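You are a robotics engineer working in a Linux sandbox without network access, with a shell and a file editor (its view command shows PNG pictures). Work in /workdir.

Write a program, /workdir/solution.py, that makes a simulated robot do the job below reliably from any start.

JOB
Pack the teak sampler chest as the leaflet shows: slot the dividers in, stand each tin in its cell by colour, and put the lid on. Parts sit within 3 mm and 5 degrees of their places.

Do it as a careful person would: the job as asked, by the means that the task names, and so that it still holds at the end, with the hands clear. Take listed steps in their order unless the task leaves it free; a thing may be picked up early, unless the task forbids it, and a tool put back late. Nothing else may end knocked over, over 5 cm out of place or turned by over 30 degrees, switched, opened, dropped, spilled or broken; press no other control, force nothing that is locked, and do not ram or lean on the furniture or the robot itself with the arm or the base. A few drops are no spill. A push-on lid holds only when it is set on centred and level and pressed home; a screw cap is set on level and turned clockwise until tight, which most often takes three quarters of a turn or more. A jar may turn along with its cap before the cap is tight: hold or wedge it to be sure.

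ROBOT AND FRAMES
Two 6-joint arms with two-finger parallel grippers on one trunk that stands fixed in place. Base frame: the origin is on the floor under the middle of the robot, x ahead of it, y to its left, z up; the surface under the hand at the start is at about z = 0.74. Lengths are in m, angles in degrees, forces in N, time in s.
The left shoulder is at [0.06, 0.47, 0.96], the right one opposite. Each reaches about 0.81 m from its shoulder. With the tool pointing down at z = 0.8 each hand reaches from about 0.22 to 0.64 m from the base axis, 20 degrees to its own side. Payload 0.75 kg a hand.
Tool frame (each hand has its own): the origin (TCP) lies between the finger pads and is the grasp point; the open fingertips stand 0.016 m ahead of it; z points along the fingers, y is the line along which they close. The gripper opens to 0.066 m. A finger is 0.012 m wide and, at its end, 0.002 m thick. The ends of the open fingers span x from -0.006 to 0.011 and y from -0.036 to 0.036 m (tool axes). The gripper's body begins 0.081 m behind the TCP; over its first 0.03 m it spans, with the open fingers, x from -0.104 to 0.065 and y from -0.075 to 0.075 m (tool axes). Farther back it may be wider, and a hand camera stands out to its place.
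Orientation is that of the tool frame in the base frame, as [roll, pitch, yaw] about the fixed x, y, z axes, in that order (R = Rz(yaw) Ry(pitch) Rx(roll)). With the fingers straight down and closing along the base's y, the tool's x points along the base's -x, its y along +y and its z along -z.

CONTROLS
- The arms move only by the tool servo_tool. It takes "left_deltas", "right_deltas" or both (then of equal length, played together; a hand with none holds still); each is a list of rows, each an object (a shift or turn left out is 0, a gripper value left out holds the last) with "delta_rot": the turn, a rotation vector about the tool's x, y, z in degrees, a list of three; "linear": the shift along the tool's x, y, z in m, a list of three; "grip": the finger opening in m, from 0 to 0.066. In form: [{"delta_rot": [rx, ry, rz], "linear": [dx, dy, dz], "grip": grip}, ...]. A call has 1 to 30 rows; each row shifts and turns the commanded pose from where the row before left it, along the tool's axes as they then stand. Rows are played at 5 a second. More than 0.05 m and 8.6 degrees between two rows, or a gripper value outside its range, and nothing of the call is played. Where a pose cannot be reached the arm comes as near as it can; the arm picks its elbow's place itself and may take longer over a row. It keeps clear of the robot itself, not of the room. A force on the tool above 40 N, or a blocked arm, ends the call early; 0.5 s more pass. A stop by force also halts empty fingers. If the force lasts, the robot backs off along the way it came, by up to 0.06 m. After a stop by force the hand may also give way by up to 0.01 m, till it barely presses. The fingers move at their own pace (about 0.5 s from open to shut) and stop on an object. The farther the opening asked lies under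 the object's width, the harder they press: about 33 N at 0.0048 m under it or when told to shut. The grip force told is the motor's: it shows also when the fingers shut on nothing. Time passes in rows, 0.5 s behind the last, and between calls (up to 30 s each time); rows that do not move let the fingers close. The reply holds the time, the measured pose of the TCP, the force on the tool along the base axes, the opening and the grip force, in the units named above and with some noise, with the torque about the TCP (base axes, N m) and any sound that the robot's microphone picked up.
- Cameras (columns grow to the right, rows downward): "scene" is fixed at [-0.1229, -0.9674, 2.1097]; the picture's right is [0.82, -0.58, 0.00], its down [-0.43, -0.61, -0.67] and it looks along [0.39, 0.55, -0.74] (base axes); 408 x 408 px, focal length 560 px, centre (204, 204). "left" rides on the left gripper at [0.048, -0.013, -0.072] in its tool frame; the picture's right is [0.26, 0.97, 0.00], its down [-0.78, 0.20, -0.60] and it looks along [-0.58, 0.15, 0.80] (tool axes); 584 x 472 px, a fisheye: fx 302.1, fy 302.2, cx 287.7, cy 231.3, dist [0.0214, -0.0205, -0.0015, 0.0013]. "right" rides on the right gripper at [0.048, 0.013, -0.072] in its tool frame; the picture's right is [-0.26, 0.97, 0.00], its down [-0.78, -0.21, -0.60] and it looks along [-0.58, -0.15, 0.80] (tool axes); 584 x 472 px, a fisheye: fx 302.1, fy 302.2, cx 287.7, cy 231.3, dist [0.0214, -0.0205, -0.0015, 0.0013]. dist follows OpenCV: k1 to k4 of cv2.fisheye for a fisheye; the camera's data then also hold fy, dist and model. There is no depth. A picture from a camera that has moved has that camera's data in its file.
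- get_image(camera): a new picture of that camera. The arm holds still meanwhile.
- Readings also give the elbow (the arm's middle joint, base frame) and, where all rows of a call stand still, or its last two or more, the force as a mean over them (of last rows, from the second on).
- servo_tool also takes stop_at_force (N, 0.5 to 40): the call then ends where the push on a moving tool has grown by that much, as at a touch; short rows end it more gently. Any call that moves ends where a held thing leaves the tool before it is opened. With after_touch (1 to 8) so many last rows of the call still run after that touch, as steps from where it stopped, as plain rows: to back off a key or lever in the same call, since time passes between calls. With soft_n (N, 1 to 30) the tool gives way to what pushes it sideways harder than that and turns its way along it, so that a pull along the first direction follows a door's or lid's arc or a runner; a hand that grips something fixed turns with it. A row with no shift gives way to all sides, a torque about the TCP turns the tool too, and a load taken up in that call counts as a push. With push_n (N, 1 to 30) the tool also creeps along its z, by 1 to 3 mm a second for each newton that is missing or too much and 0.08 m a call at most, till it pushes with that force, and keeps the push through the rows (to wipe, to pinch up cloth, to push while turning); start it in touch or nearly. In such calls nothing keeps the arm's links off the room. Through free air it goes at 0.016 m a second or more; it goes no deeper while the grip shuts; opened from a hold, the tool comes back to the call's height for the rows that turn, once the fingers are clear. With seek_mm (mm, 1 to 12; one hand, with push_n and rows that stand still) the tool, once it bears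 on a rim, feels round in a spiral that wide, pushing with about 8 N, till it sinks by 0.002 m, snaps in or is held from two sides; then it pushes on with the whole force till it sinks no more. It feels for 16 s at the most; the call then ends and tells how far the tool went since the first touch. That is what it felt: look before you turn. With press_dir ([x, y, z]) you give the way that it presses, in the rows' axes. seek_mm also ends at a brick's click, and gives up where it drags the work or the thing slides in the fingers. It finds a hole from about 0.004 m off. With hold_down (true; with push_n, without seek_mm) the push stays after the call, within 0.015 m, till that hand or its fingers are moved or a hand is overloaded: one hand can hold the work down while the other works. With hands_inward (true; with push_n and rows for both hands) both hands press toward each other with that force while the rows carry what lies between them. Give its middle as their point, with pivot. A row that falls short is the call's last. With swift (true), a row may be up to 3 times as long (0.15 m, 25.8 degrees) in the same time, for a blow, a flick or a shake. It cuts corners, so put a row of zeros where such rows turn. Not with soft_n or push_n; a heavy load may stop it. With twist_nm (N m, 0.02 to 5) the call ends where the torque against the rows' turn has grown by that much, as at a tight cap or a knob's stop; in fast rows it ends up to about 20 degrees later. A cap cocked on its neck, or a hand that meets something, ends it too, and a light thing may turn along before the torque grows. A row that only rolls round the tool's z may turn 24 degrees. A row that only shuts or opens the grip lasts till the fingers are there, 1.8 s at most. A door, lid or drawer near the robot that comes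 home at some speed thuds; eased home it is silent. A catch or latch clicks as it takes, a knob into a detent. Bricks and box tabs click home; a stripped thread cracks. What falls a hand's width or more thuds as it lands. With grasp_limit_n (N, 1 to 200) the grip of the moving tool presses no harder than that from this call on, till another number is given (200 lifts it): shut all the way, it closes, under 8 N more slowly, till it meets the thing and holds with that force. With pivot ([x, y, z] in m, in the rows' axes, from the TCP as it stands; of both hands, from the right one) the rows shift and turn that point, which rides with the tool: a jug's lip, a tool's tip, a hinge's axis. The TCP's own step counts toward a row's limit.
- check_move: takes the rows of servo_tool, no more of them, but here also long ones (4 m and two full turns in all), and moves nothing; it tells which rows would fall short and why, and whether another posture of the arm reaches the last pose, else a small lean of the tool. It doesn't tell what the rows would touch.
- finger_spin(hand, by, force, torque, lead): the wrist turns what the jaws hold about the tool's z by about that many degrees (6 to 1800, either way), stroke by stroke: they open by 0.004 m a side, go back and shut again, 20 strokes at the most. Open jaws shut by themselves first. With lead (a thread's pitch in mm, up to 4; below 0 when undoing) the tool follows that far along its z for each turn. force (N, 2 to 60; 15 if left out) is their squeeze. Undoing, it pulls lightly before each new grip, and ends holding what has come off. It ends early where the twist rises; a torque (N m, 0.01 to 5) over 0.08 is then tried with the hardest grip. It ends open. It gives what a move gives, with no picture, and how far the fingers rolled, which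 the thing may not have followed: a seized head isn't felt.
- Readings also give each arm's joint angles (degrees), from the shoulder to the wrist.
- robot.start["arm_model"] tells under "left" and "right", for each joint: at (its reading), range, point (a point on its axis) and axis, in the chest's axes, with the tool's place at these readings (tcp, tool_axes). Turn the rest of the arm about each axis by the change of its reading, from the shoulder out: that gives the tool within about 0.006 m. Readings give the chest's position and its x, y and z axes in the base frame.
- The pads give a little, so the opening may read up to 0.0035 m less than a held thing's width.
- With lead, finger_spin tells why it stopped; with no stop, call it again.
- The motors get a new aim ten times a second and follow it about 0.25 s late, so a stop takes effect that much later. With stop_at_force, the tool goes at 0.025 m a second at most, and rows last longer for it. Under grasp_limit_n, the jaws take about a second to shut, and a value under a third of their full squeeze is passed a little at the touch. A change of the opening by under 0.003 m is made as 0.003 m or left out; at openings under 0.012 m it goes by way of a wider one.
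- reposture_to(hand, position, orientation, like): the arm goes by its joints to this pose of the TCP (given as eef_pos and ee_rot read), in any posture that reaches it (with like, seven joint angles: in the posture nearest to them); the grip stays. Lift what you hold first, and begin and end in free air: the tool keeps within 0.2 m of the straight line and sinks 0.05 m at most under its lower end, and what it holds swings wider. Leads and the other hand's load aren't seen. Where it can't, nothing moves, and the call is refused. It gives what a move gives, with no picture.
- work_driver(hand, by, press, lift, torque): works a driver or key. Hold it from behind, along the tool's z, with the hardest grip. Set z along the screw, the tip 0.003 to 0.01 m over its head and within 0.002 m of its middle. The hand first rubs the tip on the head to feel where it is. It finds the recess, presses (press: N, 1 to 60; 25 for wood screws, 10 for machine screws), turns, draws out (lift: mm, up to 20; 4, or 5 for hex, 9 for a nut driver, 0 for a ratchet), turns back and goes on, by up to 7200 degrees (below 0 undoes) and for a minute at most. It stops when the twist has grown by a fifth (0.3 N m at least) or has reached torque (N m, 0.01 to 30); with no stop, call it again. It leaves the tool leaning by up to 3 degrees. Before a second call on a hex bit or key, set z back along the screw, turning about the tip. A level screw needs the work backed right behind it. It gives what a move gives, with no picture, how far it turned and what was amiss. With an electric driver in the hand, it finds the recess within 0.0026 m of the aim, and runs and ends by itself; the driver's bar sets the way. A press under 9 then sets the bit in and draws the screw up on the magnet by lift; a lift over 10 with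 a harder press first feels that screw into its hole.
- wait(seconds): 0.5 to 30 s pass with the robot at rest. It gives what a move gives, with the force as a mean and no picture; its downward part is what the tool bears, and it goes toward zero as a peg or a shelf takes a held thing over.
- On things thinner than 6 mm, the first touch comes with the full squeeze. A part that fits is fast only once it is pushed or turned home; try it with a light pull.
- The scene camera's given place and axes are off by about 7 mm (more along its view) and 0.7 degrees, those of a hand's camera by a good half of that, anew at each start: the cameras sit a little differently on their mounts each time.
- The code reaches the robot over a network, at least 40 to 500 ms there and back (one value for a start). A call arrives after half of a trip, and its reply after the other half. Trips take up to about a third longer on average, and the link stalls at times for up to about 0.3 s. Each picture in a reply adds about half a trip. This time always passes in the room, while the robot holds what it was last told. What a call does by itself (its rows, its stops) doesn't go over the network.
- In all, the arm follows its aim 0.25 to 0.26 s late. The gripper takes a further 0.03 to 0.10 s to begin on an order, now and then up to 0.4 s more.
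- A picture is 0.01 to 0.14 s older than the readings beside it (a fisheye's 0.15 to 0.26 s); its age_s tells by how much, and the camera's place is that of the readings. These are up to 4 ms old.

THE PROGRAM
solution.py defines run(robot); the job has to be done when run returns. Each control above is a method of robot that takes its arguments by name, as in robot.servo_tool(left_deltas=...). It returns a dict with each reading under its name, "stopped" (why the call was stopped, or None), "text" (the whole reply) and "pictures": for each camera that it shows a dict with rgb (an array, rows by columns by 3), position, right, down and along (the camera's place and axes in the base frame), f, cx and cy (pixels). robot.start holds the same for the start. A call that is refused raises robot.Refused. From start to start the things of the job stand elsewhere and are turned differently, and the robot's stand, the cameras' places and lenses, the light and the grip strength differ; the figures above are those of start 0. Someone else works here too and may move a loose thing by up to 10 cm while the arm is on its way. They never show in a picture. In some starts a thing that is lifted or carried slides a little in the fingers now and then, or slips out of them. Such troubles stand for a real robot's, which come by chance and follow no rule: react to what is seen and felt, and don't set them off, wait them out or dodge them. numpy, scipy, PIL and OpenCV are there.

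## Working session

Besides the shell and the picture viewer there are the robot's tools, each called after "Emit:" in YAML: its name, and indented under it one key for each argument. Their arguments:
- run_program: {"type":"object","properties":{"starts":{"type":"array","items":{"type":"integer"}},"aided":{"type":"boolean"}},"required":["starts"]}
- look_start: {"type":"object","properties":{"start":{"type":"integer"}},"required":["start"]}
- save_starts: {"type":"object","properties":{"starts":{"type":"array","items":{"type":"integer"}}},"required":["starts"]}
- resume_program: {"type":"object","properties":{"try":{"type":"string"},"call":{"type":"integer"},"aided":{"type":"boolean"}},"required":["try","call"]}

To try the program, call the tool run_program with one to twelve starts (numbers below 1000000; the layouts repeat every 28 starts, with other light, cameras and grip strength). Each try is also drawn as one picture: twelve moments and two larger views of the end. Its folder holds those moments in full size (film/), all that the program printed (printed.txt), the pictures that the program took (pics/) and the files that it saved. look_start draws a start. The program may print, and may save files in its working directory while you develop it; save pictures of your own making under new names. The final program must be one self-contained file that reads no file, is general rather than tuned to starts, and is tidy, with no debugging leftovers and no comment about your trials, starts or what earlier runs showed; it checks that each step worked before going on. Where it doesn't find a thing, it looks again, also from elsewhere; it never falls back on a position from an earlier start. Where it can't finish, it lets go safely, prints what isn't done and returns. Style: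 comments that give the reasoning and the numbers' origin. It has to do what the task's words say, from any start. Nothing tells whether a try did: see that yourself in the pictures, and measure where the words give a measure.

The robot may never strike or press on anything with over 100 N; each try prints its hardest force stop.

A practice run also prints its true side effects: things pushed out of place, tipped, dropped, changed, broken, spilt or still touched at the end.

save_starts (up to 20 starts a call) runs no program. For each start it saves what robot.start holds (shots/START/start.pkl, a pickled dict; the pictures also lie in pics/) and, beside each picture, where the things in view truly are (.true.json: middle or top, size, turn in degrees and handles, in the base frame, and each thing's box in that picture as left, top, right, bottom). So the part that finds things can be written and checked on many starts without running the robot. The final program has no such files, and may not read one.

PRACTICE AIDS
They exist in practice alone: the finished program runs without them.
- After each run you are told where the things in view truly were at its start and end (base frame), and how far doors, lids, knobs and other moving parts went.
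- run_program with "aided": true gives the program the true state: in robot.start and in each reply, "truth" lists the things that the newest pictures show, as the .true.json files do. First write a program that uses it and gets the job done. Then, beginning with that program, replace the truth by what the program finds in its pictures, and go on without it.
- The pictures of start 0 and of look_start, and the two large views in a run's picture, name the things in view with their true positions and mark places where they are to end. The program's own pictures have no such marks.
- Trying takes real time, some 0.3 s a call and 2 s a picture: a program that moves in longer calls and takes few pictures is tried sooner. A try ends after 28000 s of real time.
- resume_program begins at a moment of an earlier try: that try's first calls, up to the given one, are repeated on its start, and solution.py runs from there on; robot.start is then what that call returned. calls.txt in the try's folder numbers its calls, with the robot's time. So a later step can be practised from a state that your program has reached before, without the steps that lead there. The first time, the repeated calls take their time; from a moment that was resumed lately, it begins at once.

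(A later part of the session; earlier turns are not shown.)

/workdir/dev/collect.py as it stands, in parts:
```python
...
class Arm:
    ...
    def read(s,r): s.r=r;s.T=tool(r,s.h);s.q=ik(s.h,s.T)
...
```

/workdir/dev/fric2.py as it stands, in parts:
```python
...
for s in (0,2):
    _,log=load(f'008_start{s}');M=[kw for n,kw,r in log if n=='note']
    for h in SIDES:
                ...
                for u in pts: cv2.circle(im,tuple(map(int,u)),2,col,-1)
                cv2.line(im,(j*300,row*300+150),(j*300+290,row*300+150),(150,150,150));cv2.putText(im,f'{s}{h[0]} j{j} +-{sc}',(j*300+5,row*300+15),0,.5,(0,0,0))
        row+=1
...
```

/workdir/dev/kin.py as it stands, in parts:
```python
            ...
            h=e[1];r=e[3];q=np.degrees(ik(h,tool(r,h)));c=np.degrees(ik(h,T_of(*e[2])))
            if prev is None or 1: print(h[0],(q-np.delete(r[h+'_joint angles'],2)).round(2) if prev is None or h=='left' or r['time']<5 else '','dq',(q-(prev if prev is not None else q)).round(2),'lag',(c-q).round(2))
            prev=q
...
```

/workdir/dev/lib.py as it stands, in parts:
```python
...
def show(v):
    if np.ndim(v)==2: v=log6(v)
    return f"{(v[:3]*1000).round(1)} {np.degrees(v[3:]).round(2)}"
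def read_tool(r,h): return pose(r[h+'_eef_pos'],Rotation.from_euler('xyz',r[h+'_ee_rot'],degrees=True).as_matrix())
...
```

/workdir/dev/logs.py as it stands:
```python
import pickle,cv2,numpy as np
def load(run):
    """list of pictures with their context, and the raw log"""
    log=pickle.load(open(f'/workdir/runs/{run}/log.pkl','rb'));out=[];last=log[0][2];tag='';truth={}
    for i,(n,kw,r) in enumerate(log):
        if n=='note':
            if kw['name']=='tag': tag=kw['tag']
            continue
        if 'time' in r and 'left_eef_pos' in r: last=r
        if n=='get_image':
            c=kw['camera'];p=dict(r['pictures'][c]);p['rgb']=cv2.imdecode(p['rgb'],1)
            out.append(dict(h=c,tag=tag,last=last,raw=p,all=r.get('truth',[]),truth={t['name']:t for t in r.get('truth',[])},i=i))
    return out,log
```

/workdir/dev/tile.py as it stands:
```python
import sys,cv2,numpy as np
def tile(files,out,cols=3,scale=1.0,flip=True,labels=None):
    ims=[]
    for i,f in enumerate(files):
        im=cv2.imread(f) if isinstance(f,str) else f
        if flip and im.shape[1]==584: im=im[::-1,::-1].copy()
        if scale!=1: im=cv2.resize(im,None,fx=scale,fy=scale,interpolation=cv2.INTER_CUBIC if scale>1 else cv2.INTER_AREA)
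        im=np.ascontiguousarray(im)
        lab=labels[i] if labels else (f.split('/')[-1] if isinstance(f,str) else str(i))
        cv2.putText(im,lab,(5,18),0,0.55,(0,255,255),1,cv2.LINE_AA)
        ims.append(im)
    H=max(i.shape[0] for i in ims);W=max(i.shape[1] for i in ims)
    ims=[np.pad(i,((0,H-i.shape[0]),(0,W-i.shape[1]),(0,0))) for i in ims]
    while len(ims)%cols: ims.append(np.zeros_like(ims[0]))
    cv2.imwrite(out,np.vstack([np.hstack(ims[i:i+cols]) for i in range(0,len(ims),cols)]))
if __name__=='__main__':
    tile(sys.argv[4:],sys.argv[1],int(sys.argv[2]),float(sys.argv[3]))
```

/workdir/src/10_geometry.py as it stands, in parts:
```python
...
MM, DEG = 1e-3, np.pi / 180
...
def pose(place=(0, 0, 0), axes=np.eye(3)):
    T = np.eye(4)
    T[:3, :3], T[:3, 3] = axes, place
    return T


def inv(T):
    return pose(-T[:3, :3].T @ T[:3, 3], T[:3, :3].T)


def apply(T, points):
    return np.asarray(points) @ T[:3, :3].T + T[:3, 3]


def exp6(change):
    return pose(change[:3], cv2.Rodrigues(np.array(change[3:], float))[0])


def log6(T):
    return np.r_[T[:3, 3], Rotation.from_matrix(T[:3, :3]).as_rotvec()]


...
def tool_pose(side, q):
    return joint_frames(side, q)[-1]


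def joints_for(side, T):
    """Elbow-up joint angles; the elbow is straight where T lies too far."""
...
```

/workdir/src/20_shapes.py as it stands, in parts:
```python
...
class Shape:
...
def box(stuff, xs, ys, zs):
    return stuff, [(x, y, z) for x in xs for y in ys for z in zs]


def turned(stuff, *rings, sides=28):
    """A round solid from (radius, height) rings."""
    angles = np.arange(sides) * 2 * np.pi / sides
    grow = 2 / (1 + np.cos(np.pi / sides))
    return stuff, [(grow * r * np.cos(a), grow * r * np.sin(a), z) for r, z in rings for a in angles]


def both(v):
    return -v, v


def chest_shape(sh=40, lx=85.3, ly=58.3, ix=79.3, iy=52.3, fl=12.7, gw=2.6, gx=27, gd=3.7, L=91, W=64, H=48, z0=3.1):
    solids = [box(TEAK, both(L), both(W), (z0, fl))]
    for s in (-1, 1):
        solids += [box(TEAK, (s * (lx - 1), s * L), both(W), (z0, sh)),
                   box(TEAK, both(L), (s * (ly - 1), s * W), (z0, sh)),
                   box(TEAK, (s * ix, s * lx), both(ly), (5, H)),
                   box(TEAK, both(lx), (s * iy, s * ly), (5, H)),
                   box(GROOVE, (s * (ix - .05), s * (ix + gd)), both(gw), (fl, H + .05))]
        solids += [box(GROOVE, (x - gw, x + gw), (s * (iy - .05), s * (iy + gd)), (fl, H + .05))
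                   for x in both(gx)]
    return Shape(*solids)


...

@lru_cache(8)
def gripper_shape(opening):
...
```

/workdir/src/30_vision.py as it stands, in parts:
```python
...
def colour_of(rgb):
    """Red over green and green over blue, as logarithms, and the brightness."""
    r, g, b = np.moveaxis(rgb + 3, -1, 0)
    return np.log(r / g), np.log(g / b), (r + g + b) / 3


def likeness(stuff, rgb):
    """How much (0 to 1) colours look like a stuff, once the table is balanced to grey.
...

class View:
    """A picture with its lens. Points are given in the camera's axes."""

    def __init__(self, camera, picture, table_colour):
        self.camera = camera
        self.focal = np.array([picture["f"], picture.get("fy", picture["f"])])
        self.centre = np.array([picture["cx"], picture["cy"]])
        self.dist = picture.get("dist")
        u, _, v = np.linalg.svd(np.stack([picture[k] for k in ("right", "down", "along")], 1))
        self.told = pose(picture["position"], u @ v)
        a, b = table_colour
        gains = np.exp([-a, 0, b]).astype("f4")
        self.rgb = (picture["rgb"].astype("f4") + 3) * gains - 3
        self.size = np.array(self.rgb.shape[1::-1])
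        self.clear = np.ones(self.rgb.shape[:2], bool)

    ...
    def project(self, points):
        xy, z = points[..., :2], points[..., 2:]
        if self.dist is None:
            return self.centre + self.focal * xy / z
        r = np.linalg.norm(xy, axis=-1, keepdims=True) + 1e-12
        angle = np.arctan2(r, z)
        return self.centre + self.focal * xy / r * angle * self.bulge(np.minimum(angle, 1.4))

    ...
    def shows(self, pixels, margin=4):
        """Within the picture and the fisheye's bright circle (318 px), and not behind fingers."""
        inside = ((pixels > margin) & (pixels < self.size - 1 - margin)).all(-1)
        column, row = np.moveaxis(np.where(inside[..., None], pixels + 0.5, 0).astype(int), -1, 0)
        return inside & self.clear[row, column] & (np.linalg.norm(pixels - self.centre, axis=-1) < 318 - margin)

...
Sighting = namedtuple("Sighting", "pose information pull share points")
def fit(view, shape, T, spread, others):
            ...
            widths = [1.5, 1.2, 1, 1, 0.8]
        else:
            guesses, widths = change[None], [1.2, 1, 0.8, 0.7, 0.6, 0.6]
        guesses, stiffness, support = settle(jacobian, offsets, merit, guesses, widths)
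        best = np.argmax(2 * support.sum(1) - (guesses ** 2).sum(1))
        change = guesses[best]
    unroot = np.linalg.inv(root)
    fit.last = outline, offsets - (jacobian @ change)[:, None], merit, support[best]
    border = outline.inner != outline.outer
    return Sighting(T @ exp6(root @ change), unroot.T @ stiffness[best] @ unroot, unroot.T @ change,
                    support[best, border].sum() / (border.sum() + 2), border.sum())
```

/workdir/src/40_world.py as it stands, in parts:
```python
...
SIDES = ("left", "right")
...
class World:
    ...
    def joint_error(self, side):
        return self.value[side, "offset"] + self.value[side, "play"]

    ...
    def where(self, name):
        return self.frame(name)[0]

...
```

View /workdir/out/t.png

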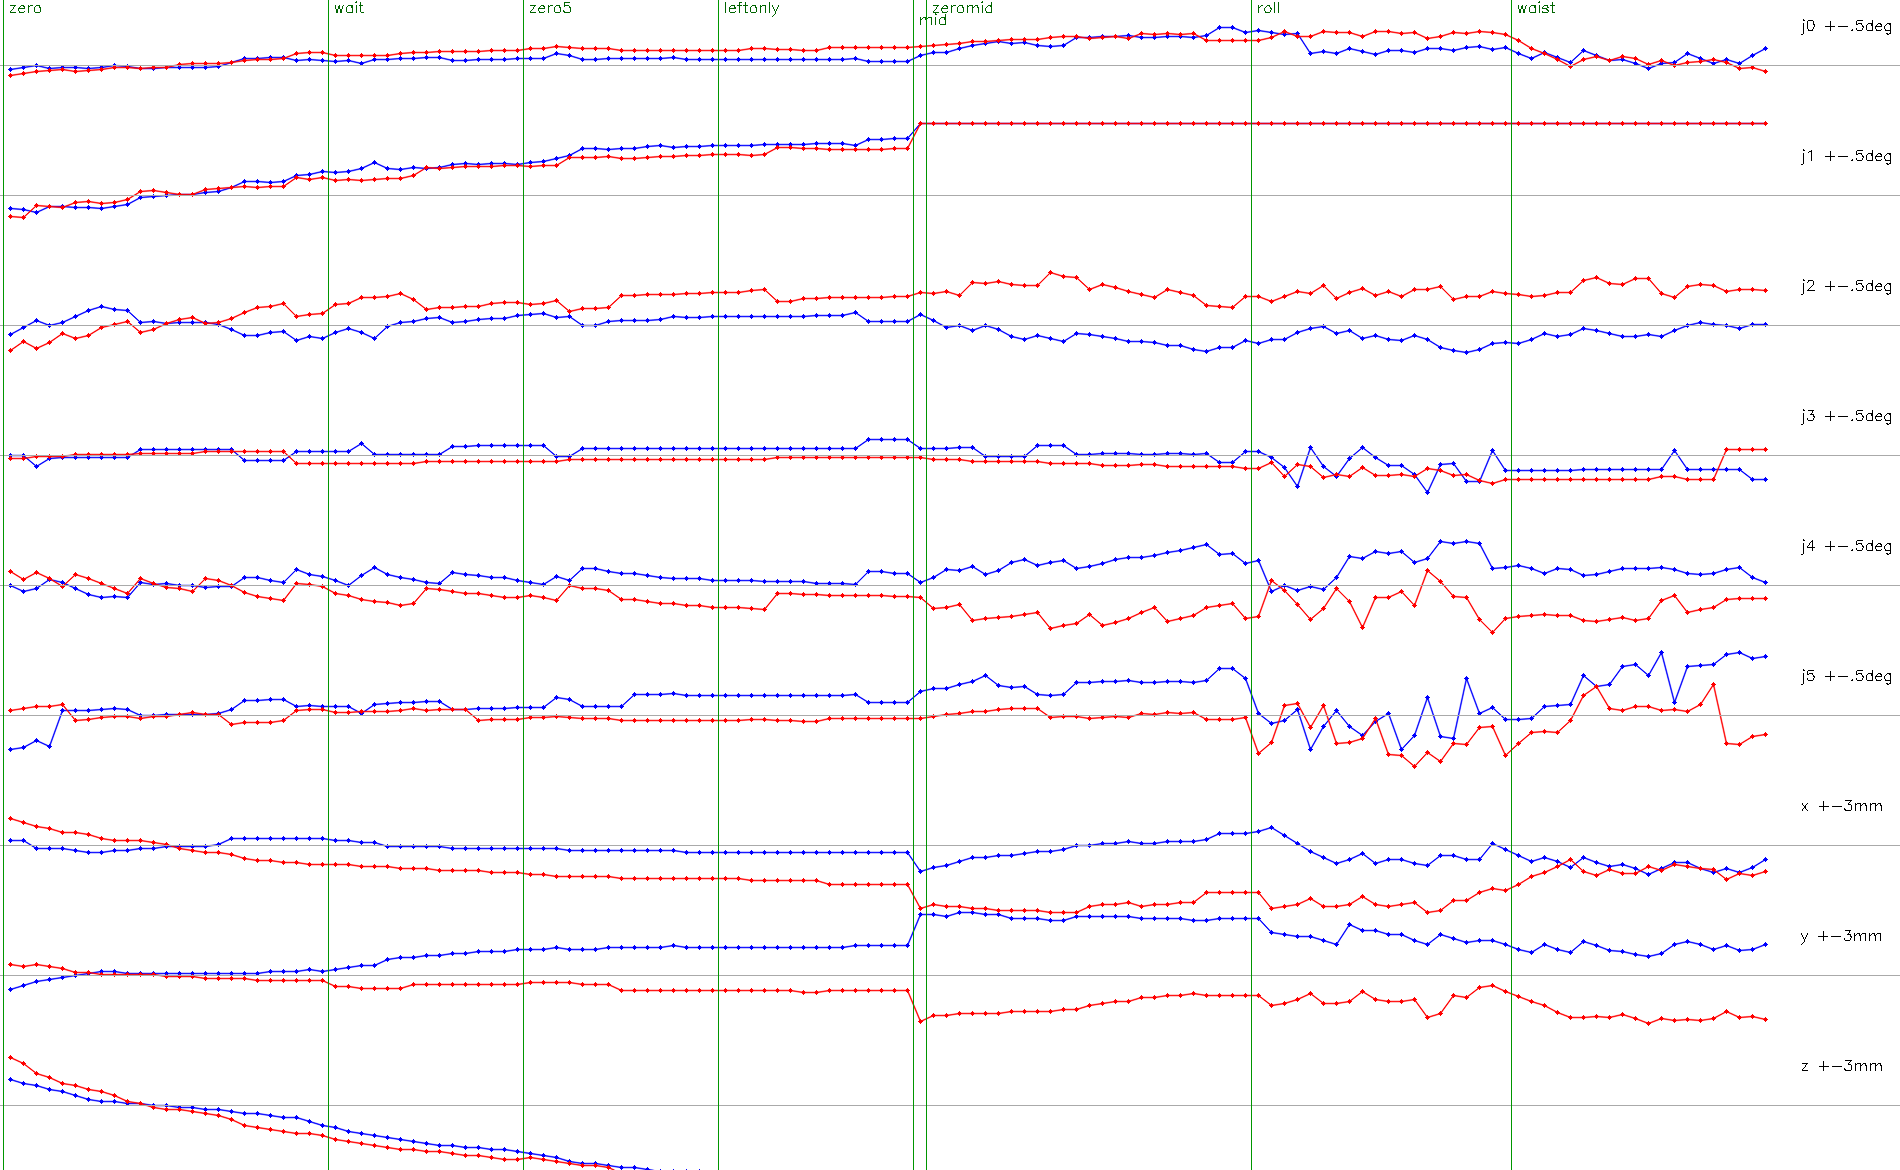

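```bash
cd /workdir; cat > dev/fric4.py <<'E'
from lib import *
im=np.full((4*300,6*300,3),255,'u1');row=0
for s in (0,2):
    _,log=load(f'008_start{s}');M=[kw for n,kw,r in log if n=='note']
    for h in SIDES:
        tr={};E=[];EP=[]
        for m in M:
            if h not in m['qc']: continue
            q=np.delete(m['r'][h+'_joint angles'],2)*np.array([-1,1,1,1,1,-1] if h=='left' else [1,1,1,1,1,1]);q2=joints_for(h,read_tool(m['r'],h))/DEG
            if h=='left' and abs(q-q2)[3]>abs(q+q2)[3]+.5 and not E: print('sign')
            if h=='left': q[3]*=-1
            E.append(q-q2);lag=m['qc'][h]/DEG-q;EP.append(log6(inv(tool_pose(h,q*DEG))@read_tool(m['r'],h)))
            if m['tag'] in('A','B','A2'): tr.setdefault(m['tag'],[]).append((m['qc'][h]/DEG,lag,q))
        print(s,h,np.mean(E,0),np.std(E,0),show(np.mean(EP,0)),show(np.std(EP,0)))
        for tag,col in (('A',(255,0,0)),('B',(0,0,255)),('A2',(0,160,0))):
            a=np.array(tr[tag])
            for j in range(6):
                sc=[.6,2.5,2,.8,1.4,.9][j];pts=np.c_[j*300+5+np.arange(len(a))*7,row*300+150-a[:,1,j]/sc*140].astype(int);cv2.polylines(im,[pts],False,col,1,cv2.LINE_AA)
                for u in pts: cv2.circle(im,tuple(map(int,u)),2,col,-1)
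                cv2.line(im,(j*300,row*300+150),(j*300+290,row*300+150),(150,150,150));cv2.putText(im,f'{s}{h[0]} j{j} +-{sc}',(j*300+5,row*300+15),0,.5,(0,0,0))
        row+=1
cv2.imwrite('out/t.png',cv2.resize(im,None,fx=.8,fy=.8,interpolation=cv2.INTER_AREA))
print(M[-1]['r']['left_joint angles'],M[-1]['qc']['left']/DEG,M[-1]['r']['left_ee_rot'])
E
python3 dev/fric4.py
```

```text
0 left [-0.01  0.1  -0.14  0.02  0.08  0.03] [0.03 0.04 0.07 0.05 0.06 0.06] [ 0.2 -0.1 -0.2] [ 0.   -0.05 -0.05] [0.3 0.3 0.3] [0.05 0.05 0.05]
0 right [ 0.01  0.09 -0.14  0.01  0.09 -0.05] [0.03 0.04 0.05 0.04 0.06 0.05] [ 0.3 -0.1 -0.1] [ 0.   -0.04  0.05] [0.3 0.2 0.3] [0.04 0.06 0.05]
2 left [-0.01  0.1  -0.13  0.02  0.08  0.03] [0.03 0.05 0.06 0.05 0.06 0.05] [ 0.2 -0.1 -0.2] [ 0.01 -0.05 -0.05] [0.2 0.3 0.3] [0.05 0.05 0.05]
2 right [-0.    0.11 -0.14  0.02  0.08 -0.05] [0.03 0.04 0.05 0.04 0.05 0.05] [ 0.3 -0.1 -0.2] [ 0.01 -0.05  0.04] [0.2 0.3 0.3] [0.04 0.06 0.05]
[52.3, 26.1, 0.0, 95.9, -0.3, 61.0, -37.8] [-52.05  26.13  95.51   0.4   61.31  38.1 ] [-178.4, -2.5, 89.8]
```

View /workdir/out/t.png

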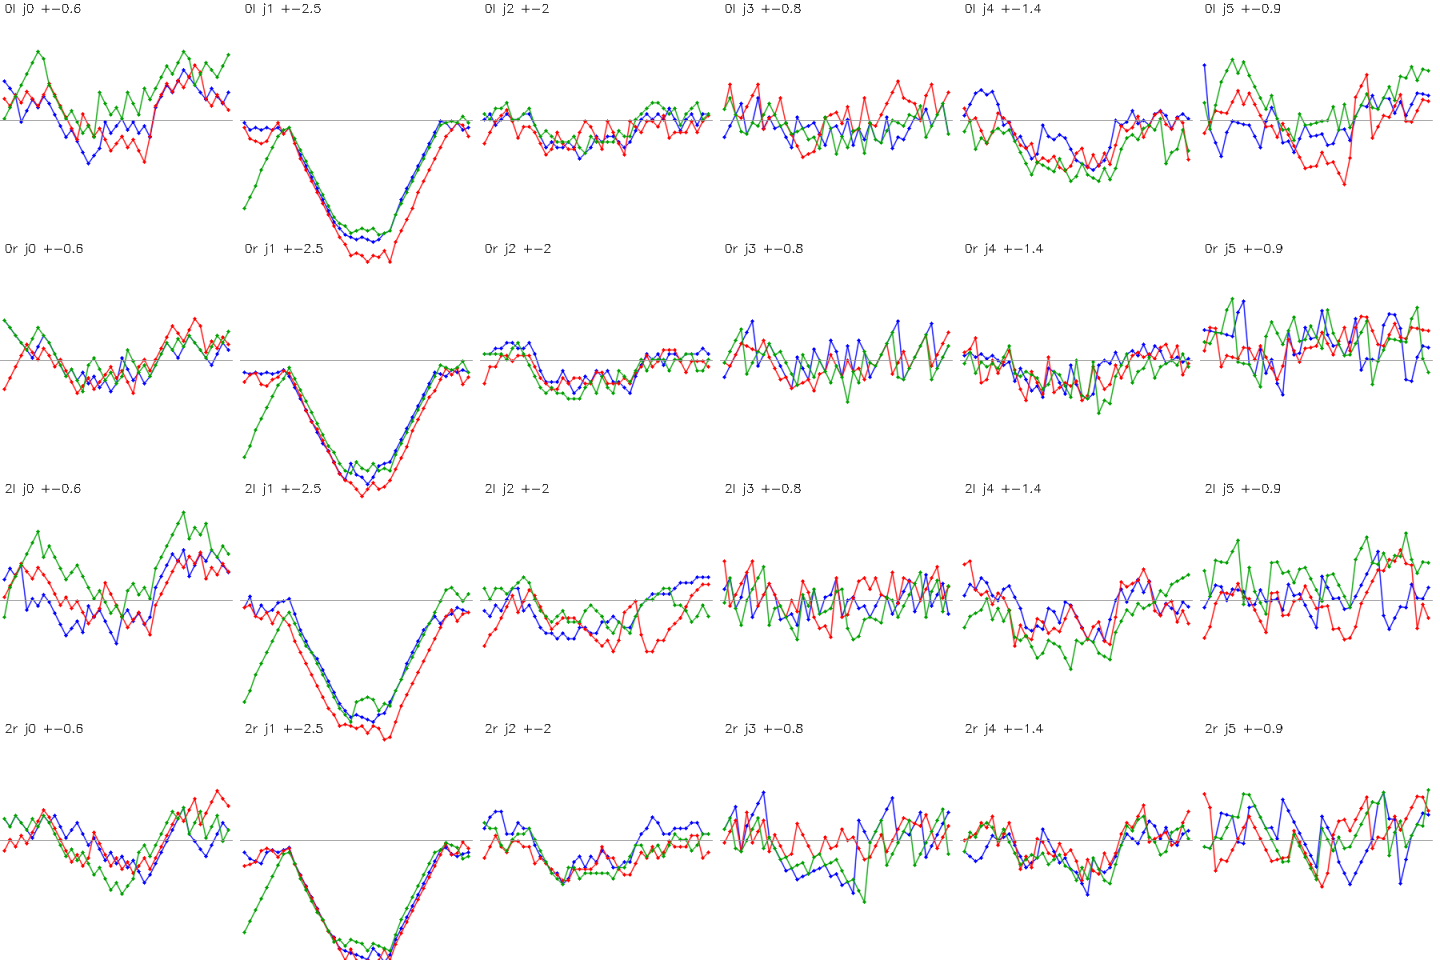

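```bash
cd /workdir; python3 - <<'E'
s=open('src/20_shapes.py').read()
i=s.index('def chest_shape');j=s.index('@lru_cache')
open('dev/param_shapes.py','w').write(s[i:j])
s=s[:i]+'''def chest_shape():
    """182 x 128 on 3 mm feet: a shoulder at 40, a lip up to 48, six grooves 5 wide."""
    solids = [box(TEAK, both(91), both(64), (3.1, 12.7))]
    for s in (-1, 1):
        solids += [box(TEAK, (s * 84, s * 91), both(64), (3.1, 40)),
                   box(TEAK, both(91), (s * 57, s * 64), (3.1, 40)),
                   box(TEAK, (s * 79.3, s * 85.3), both(58.3), (5, 48)),
                   box(TEAK, both(85.3), (s * 52.3, s * 58.3), (5, 48)),
                   box(GROOVE, (s * 79.25, s * 83), both(2.6), (12.7, 48.05))]
        solids += [box(GROOVE, (x - 2.6, x + 2.6), (s * 52.25, s * 56), (12.7, 48.05)) for x in both(27)]
    return Shape(*solids)


CHEST = chest_shape()
# The long divider is notched from above, the short ones from below.
LONG = Shape(box(BIRCH, both(82), both(2), (0, 16)),
             *[box(BIRCH, xs, both(2), (0, 32)) for xs in ((-82, -29.55), both(24.45), (29.55, 82))])
SHORT = Shape(box(BIRCH, both(55), both(2), (16, 32)),
              *[box(BIRCH, xs, both(2), (0, 32)) for xs in ((-55, -2.55), (2.55, 55))])
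LID = Shape(box(TEAK, both(91), both(64), (0, 40)), turned(BRASS, (9, 39), (9, 54), sides=16),
            turned(BRASS, (11, 54), (11, 60), (9, 62), sides=16))


def tin_shape(colour):
    return Shape(turned(colour, (21.5, 0), (21.5, 46)), turned(colour, (22.5, 46), (22.5, 58)))


'''+s[j:]
open('src/20_shapes.py','w').write(s)
s=open('src/30_vision.py').read()
s=s.replace('''    border = outline.inner != outline.outer
    return Sighting(T @ exp6(root @ change), unroot.T @ stiffness[best] @ unroot, unroot.T @ change,
                    support[best, border].sum() / (border.sum() + 2), border.sum())
''','''    border = outline.inner != outline.outer
    groups = [border & (outline.inner == stuff) for stuff in set(shape.stuff)]
    shares = [support[best, group].mean() for group in groups if group.sum() >= 12]
    if not shares:
        return None
    return Sighting(T @ exp6(root @ change), unroot.T @ stiffness[best] @ unroot, unroot.T @ change,
                    min(shares), border.sum())
''')
s=s.replace('''class View:''','''def table_colour(rgb):
    """The commonest bright, warm colour of a picture that is mostly table."""
    a, b, light = colour_of(cv2.GaussianBlur(rgb.astype("f4"), (0, 0), 1.0))
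    warm = (light > 80) & (a + b > 0.15)
    counts, a_bins, b_bins = np.histogram2d(a[warm], b[warm], 40, [[-0.1, 0.3], [0.05, 0.45]])
    i, j = np.unravel_index(ndimage.gaussian_filter(counts, 1.5).argmax(), counts.shape)
    return a_bins[i] + 0.005, b_bins[j] + 0.005


def camera_pose(picture):
    u, _, v = np.linalg.svd(np.stack([picture[axis] for axis in ("right", "down", "along")], 1))
    return pose(picture["position"], u @ v)


class View:''')
s=s.replace('''        u, _, v = np.linalg.svd(np.stack([picture[k] for k in ("right", "down", "along")], 1))
        self.told = pose(picture["position"], u @ v)
        a, b = table_colour
''','''        self.told = camera_pose(picture)
        a, b = balance
''').replace("def __init__(self, camera, picture, table_colour)","def __init__(self, camera, picture, balance)")
s+='''

CELL = 2.5 * MM
GRID = np.stack(np.meshgrid(np.arange(0.16, 0.76, CELL), np.arange(-0.62, 0.62, CELL), indexing="ij"), -1)


def likely_places(view, camera, stuff, heights, half, most=4):
    """Where on the table an upright thing may stand: [(score, x, y, yaw), ...].

    Its footprint is where the picture shows its stuff at all these heights;
    that map is matched with a rectangle (or, for one half size, a disc) and a
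    clear margin round it.
    """
    like = likeness(stuff, cv2.GaussianBlur(view.rgb, (0, 0), 0.7)) - 0.5
    footprint = np.inf
    for z in heights:
        pixels = view.project(apply(inv(camera), np.dstack([GRID, np.full(GRID.shape[:2], z)]))).astype("f4")
        seen = cv2.remap(like, pixels[..., 0], pixels[..., 1], cv2.INTER_LINEAR) * view.shows(pixels)
        footprint = np.minimum(footprint, seen)
    steps = np.arange(-np.ceil(np.linalg.norm(half) / CELL) - 7, np.ceil(np.linalg.norm(half) / CELL) + 8) * CELL
    x, y = np.meshgrid(steps, steps, indexing="ij")
    yaws = [0.0] if len(half) == 1 else np.arange(0, 180, 4 if min(half) < 0.01 else 9) * DEG
    scores = []
    for yaw in yaws:
        along, across = x * np.cos(yaw) + y * np.sin(yaw), y * np.cos(yaw) - x * np.sin(yaw)
        beyond = (np.hypot(x, y) - half[0] if len(half) == 1
                  else np.maximum(abs(along) - half[0], abs(across) - half[1]))
        inside, margin = beyond < 0, (beyond > 5 * MM) & (beyond < 15 * MM)
        if len(half) == 2:
            margin = margin + 3.0 * (margin & (abs(across) < half[1]) & (min(half) < 0.01))
        scores.append(cv2.filter2D(footprint, -1, (inside / inside.sum() - margin / margin.sum()).astype("f4"),
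                                   borderType=cv2.BORDER_CONSTANT))
    score, which = np.max(scores, 0), np.argmax(scores, 0)
    peaks = np.argwhere((score == ndimage.maximum_filter(score, 13)) & (score > 0.3))
    return sorted(((score[i, j], *GRID[i, j], yaws[which[i, j]]) for i, j in peaks), reverse=True)[:most]
'''
open('src/30_vision.py','w').write(s)
E
cat > src/50_arm.py <<'E'


# ---------------------------------------------------------------------------
# Moving an arm. A joint stays where it is until its command is a band's width
# away, so the command is laid at the band's edge on the side it is to go to.
# ---------------------------------------------------------------------------

# Command less reading for a joint going down and going up, from slow sweeps.
BAND = np.array([[-0.12, -2.35, -0.62, -0.08, -0.45, -0.15],
                 [0.18, -0.12, -0.03, 0.12, 0.10, 0.22]]) * DEG


class Setback(Exception):
    """A step did not work; it may be tried again from a fresh look."""


def pose_read(reply, side):
    turn = Rotation.from_euler("xyz", reply[side + "_ee_rot"], degrees=True)
    return pose(reply[side + "_eef_pos"], turn.as_matrix())


class Arm:
    def __init__(self, robot, world, side, hear):
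        self.robot, self.world, self.side, self.hear = robot, world, side, hear
        self.camera = (side, "camera")
        self.band = BAND.copy()
        self.command = self.held = None

    @property
    def joints(self):
        return self.world.joints[self.side]

    @property
    def tool(self):
        return self.world.where(self.side)

    @property
    def opening(self):
        return self.world.opening[self.side]

    def joints_to(self, T):
        """What the joints will read when the tool truly is at T."""
        return joints_for(self.side, T) - self.world.joint_error(self.side)

    def reaches(self, T):
        """With room for the band, short of the joints' ends and of the robot's trunk."""
        q = joints_for(self.side, T) / DEG
        return (q[2] > 24 and -25 < q[1] < 68 and q[2] < 140 and abs(q[3]) < 100 and 15 < q[4] < 118
                and abs(q[5]) < 165 and np.hypot(*T[:2, 3]) > 0.255)

    def resync(self, T):
        """Rows only add to the command; a move to a stated pose makes it known."""
        reply = self.robot.reposture_to(hand=self.side, position=T[:3, 3].tolist(),
                                        orientation=Rotation.from_matrix(T[:3, :3]).as_euler("xyz", True).tolist())
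        self.command = T
        self.hear(reply)

    def play(self, commands, grip=None, rest=0):
        """Plays commanded joint angles as rows; tells whether all were played."""
        rows = []
        for q in commands:
            whole = log6(inv(self.command) @ tool_pose(self.side, q))
            parts = int(max(np.linalg.norm(whole[:3]) / 0.049, np.linalg.norm(whole[3:]) / (8.4 * DEG))) + 1
            start = self.command
            for part in range(1, parts + 1):
                T = start @ exp6(whole * part / parts)
                row, self.command = log6(inv(self.command) @ T), T
                rows.append({"linear": row[:3].tolist(), "delta_rot": (row[3:] / DEG).tolist()})
        rows += [{"linear": [0, 0, 0]} for _ in range(rest)]
        if grip is not None:
            rows[0]["grip"] = grip
        for first in range(0, len(rows), 30):
            reply = self.robot.servo_tool(**{self.side + "_deltas": rows[first:first + 30]})
            self.hear(reply)
            if reply["stopped"] or any(key.startswith(self.side + " hand") for key in reply):
                NOTE("stopped", text=reply["text"])
                self.command = pose_read(reply, self.side)
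                return False
        return True

    def lag(self):
        return joints_for(self.side, self.command) - self.joints

    def follow(self, path, grip=None, free=True, rest=0):
        """Goes through joint readings; a joint with next to no way to go is left stuck."""
        way = np.diff([self.joints, *path], axis=0)
        lag, going, commands = self.lag(), np.zeros(6, int), []
        moves = abs(way).sum(0) > 0.04 * DEG
        for q, step in zip(path, way):
            going = np.where(moves & (abs(step) > 0.04 * DEG / len(path)), np.sign(step), going).astype(int)
            lag = np.where(going != 0, self.band[(going > 0) * 1, range(6)], lag)
            commands.append(np.where(moves, q, self.joints) + lag)
        done = self.play(commands, grip, rest)
        if done and free:
            miss = ((self.lag() - lag) * abs(going)).clip(-0.5 * DEG, 0.5 * DEG)
            self.band[(going > 0) * 1, range(6)] += 0.3 * miss
            self.band[(going < 0) * 1, range(6)] += 0.1 * miss
        NOTE("move", side=self.side, miss=self.joints - path[-1], way=way.sum(0), rows=len(path))
        return done

    def go(self, T, pace=0.035, **how):
        """Takes the TCP straight to T; the tool turns as the joints' own blend would."""
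        first, last = self.joints, self.joints_to(T)
        a, b = tool_pose(self.side, first), tool_pose(self.side, last)
        turn = abs((last - first) @ [-1, 0, 0, 0, 0, 1]) + abs(last - first)[3:5].max() / 2
        count = int(max(np.linalg.norm(b[:3, 3] - a[:3, 3]) / pace, turn / (7 * DEG))) + 1
        path = [joints_for(self.side, pose(a[:3, 3] + (b[:3, 3] - a[:3, 3]) * t,
                                           tool_pose(self.side, first + (last - first) * t)[:3, :3]))
                for t in np.arange(1, count) / count]
        return self.follow([*path, last], **how)

    def miss(self, T):
        """How far (m) and by what angle the tool is from T."""
        off = log6(inv(self.tool) @ T)
        return np.linalg.norm(off[:3]), np.linalg.norm(off[3:])

    def grip(self, opening):
        self.play([], grip=opening, rest=3)
E
grep -n "fit.last" src/*.py
```

```text
src/30_vision.py:253:    fit.last = outline, offsets - (jacobian @ change)[:, None], merit, support[best]
```

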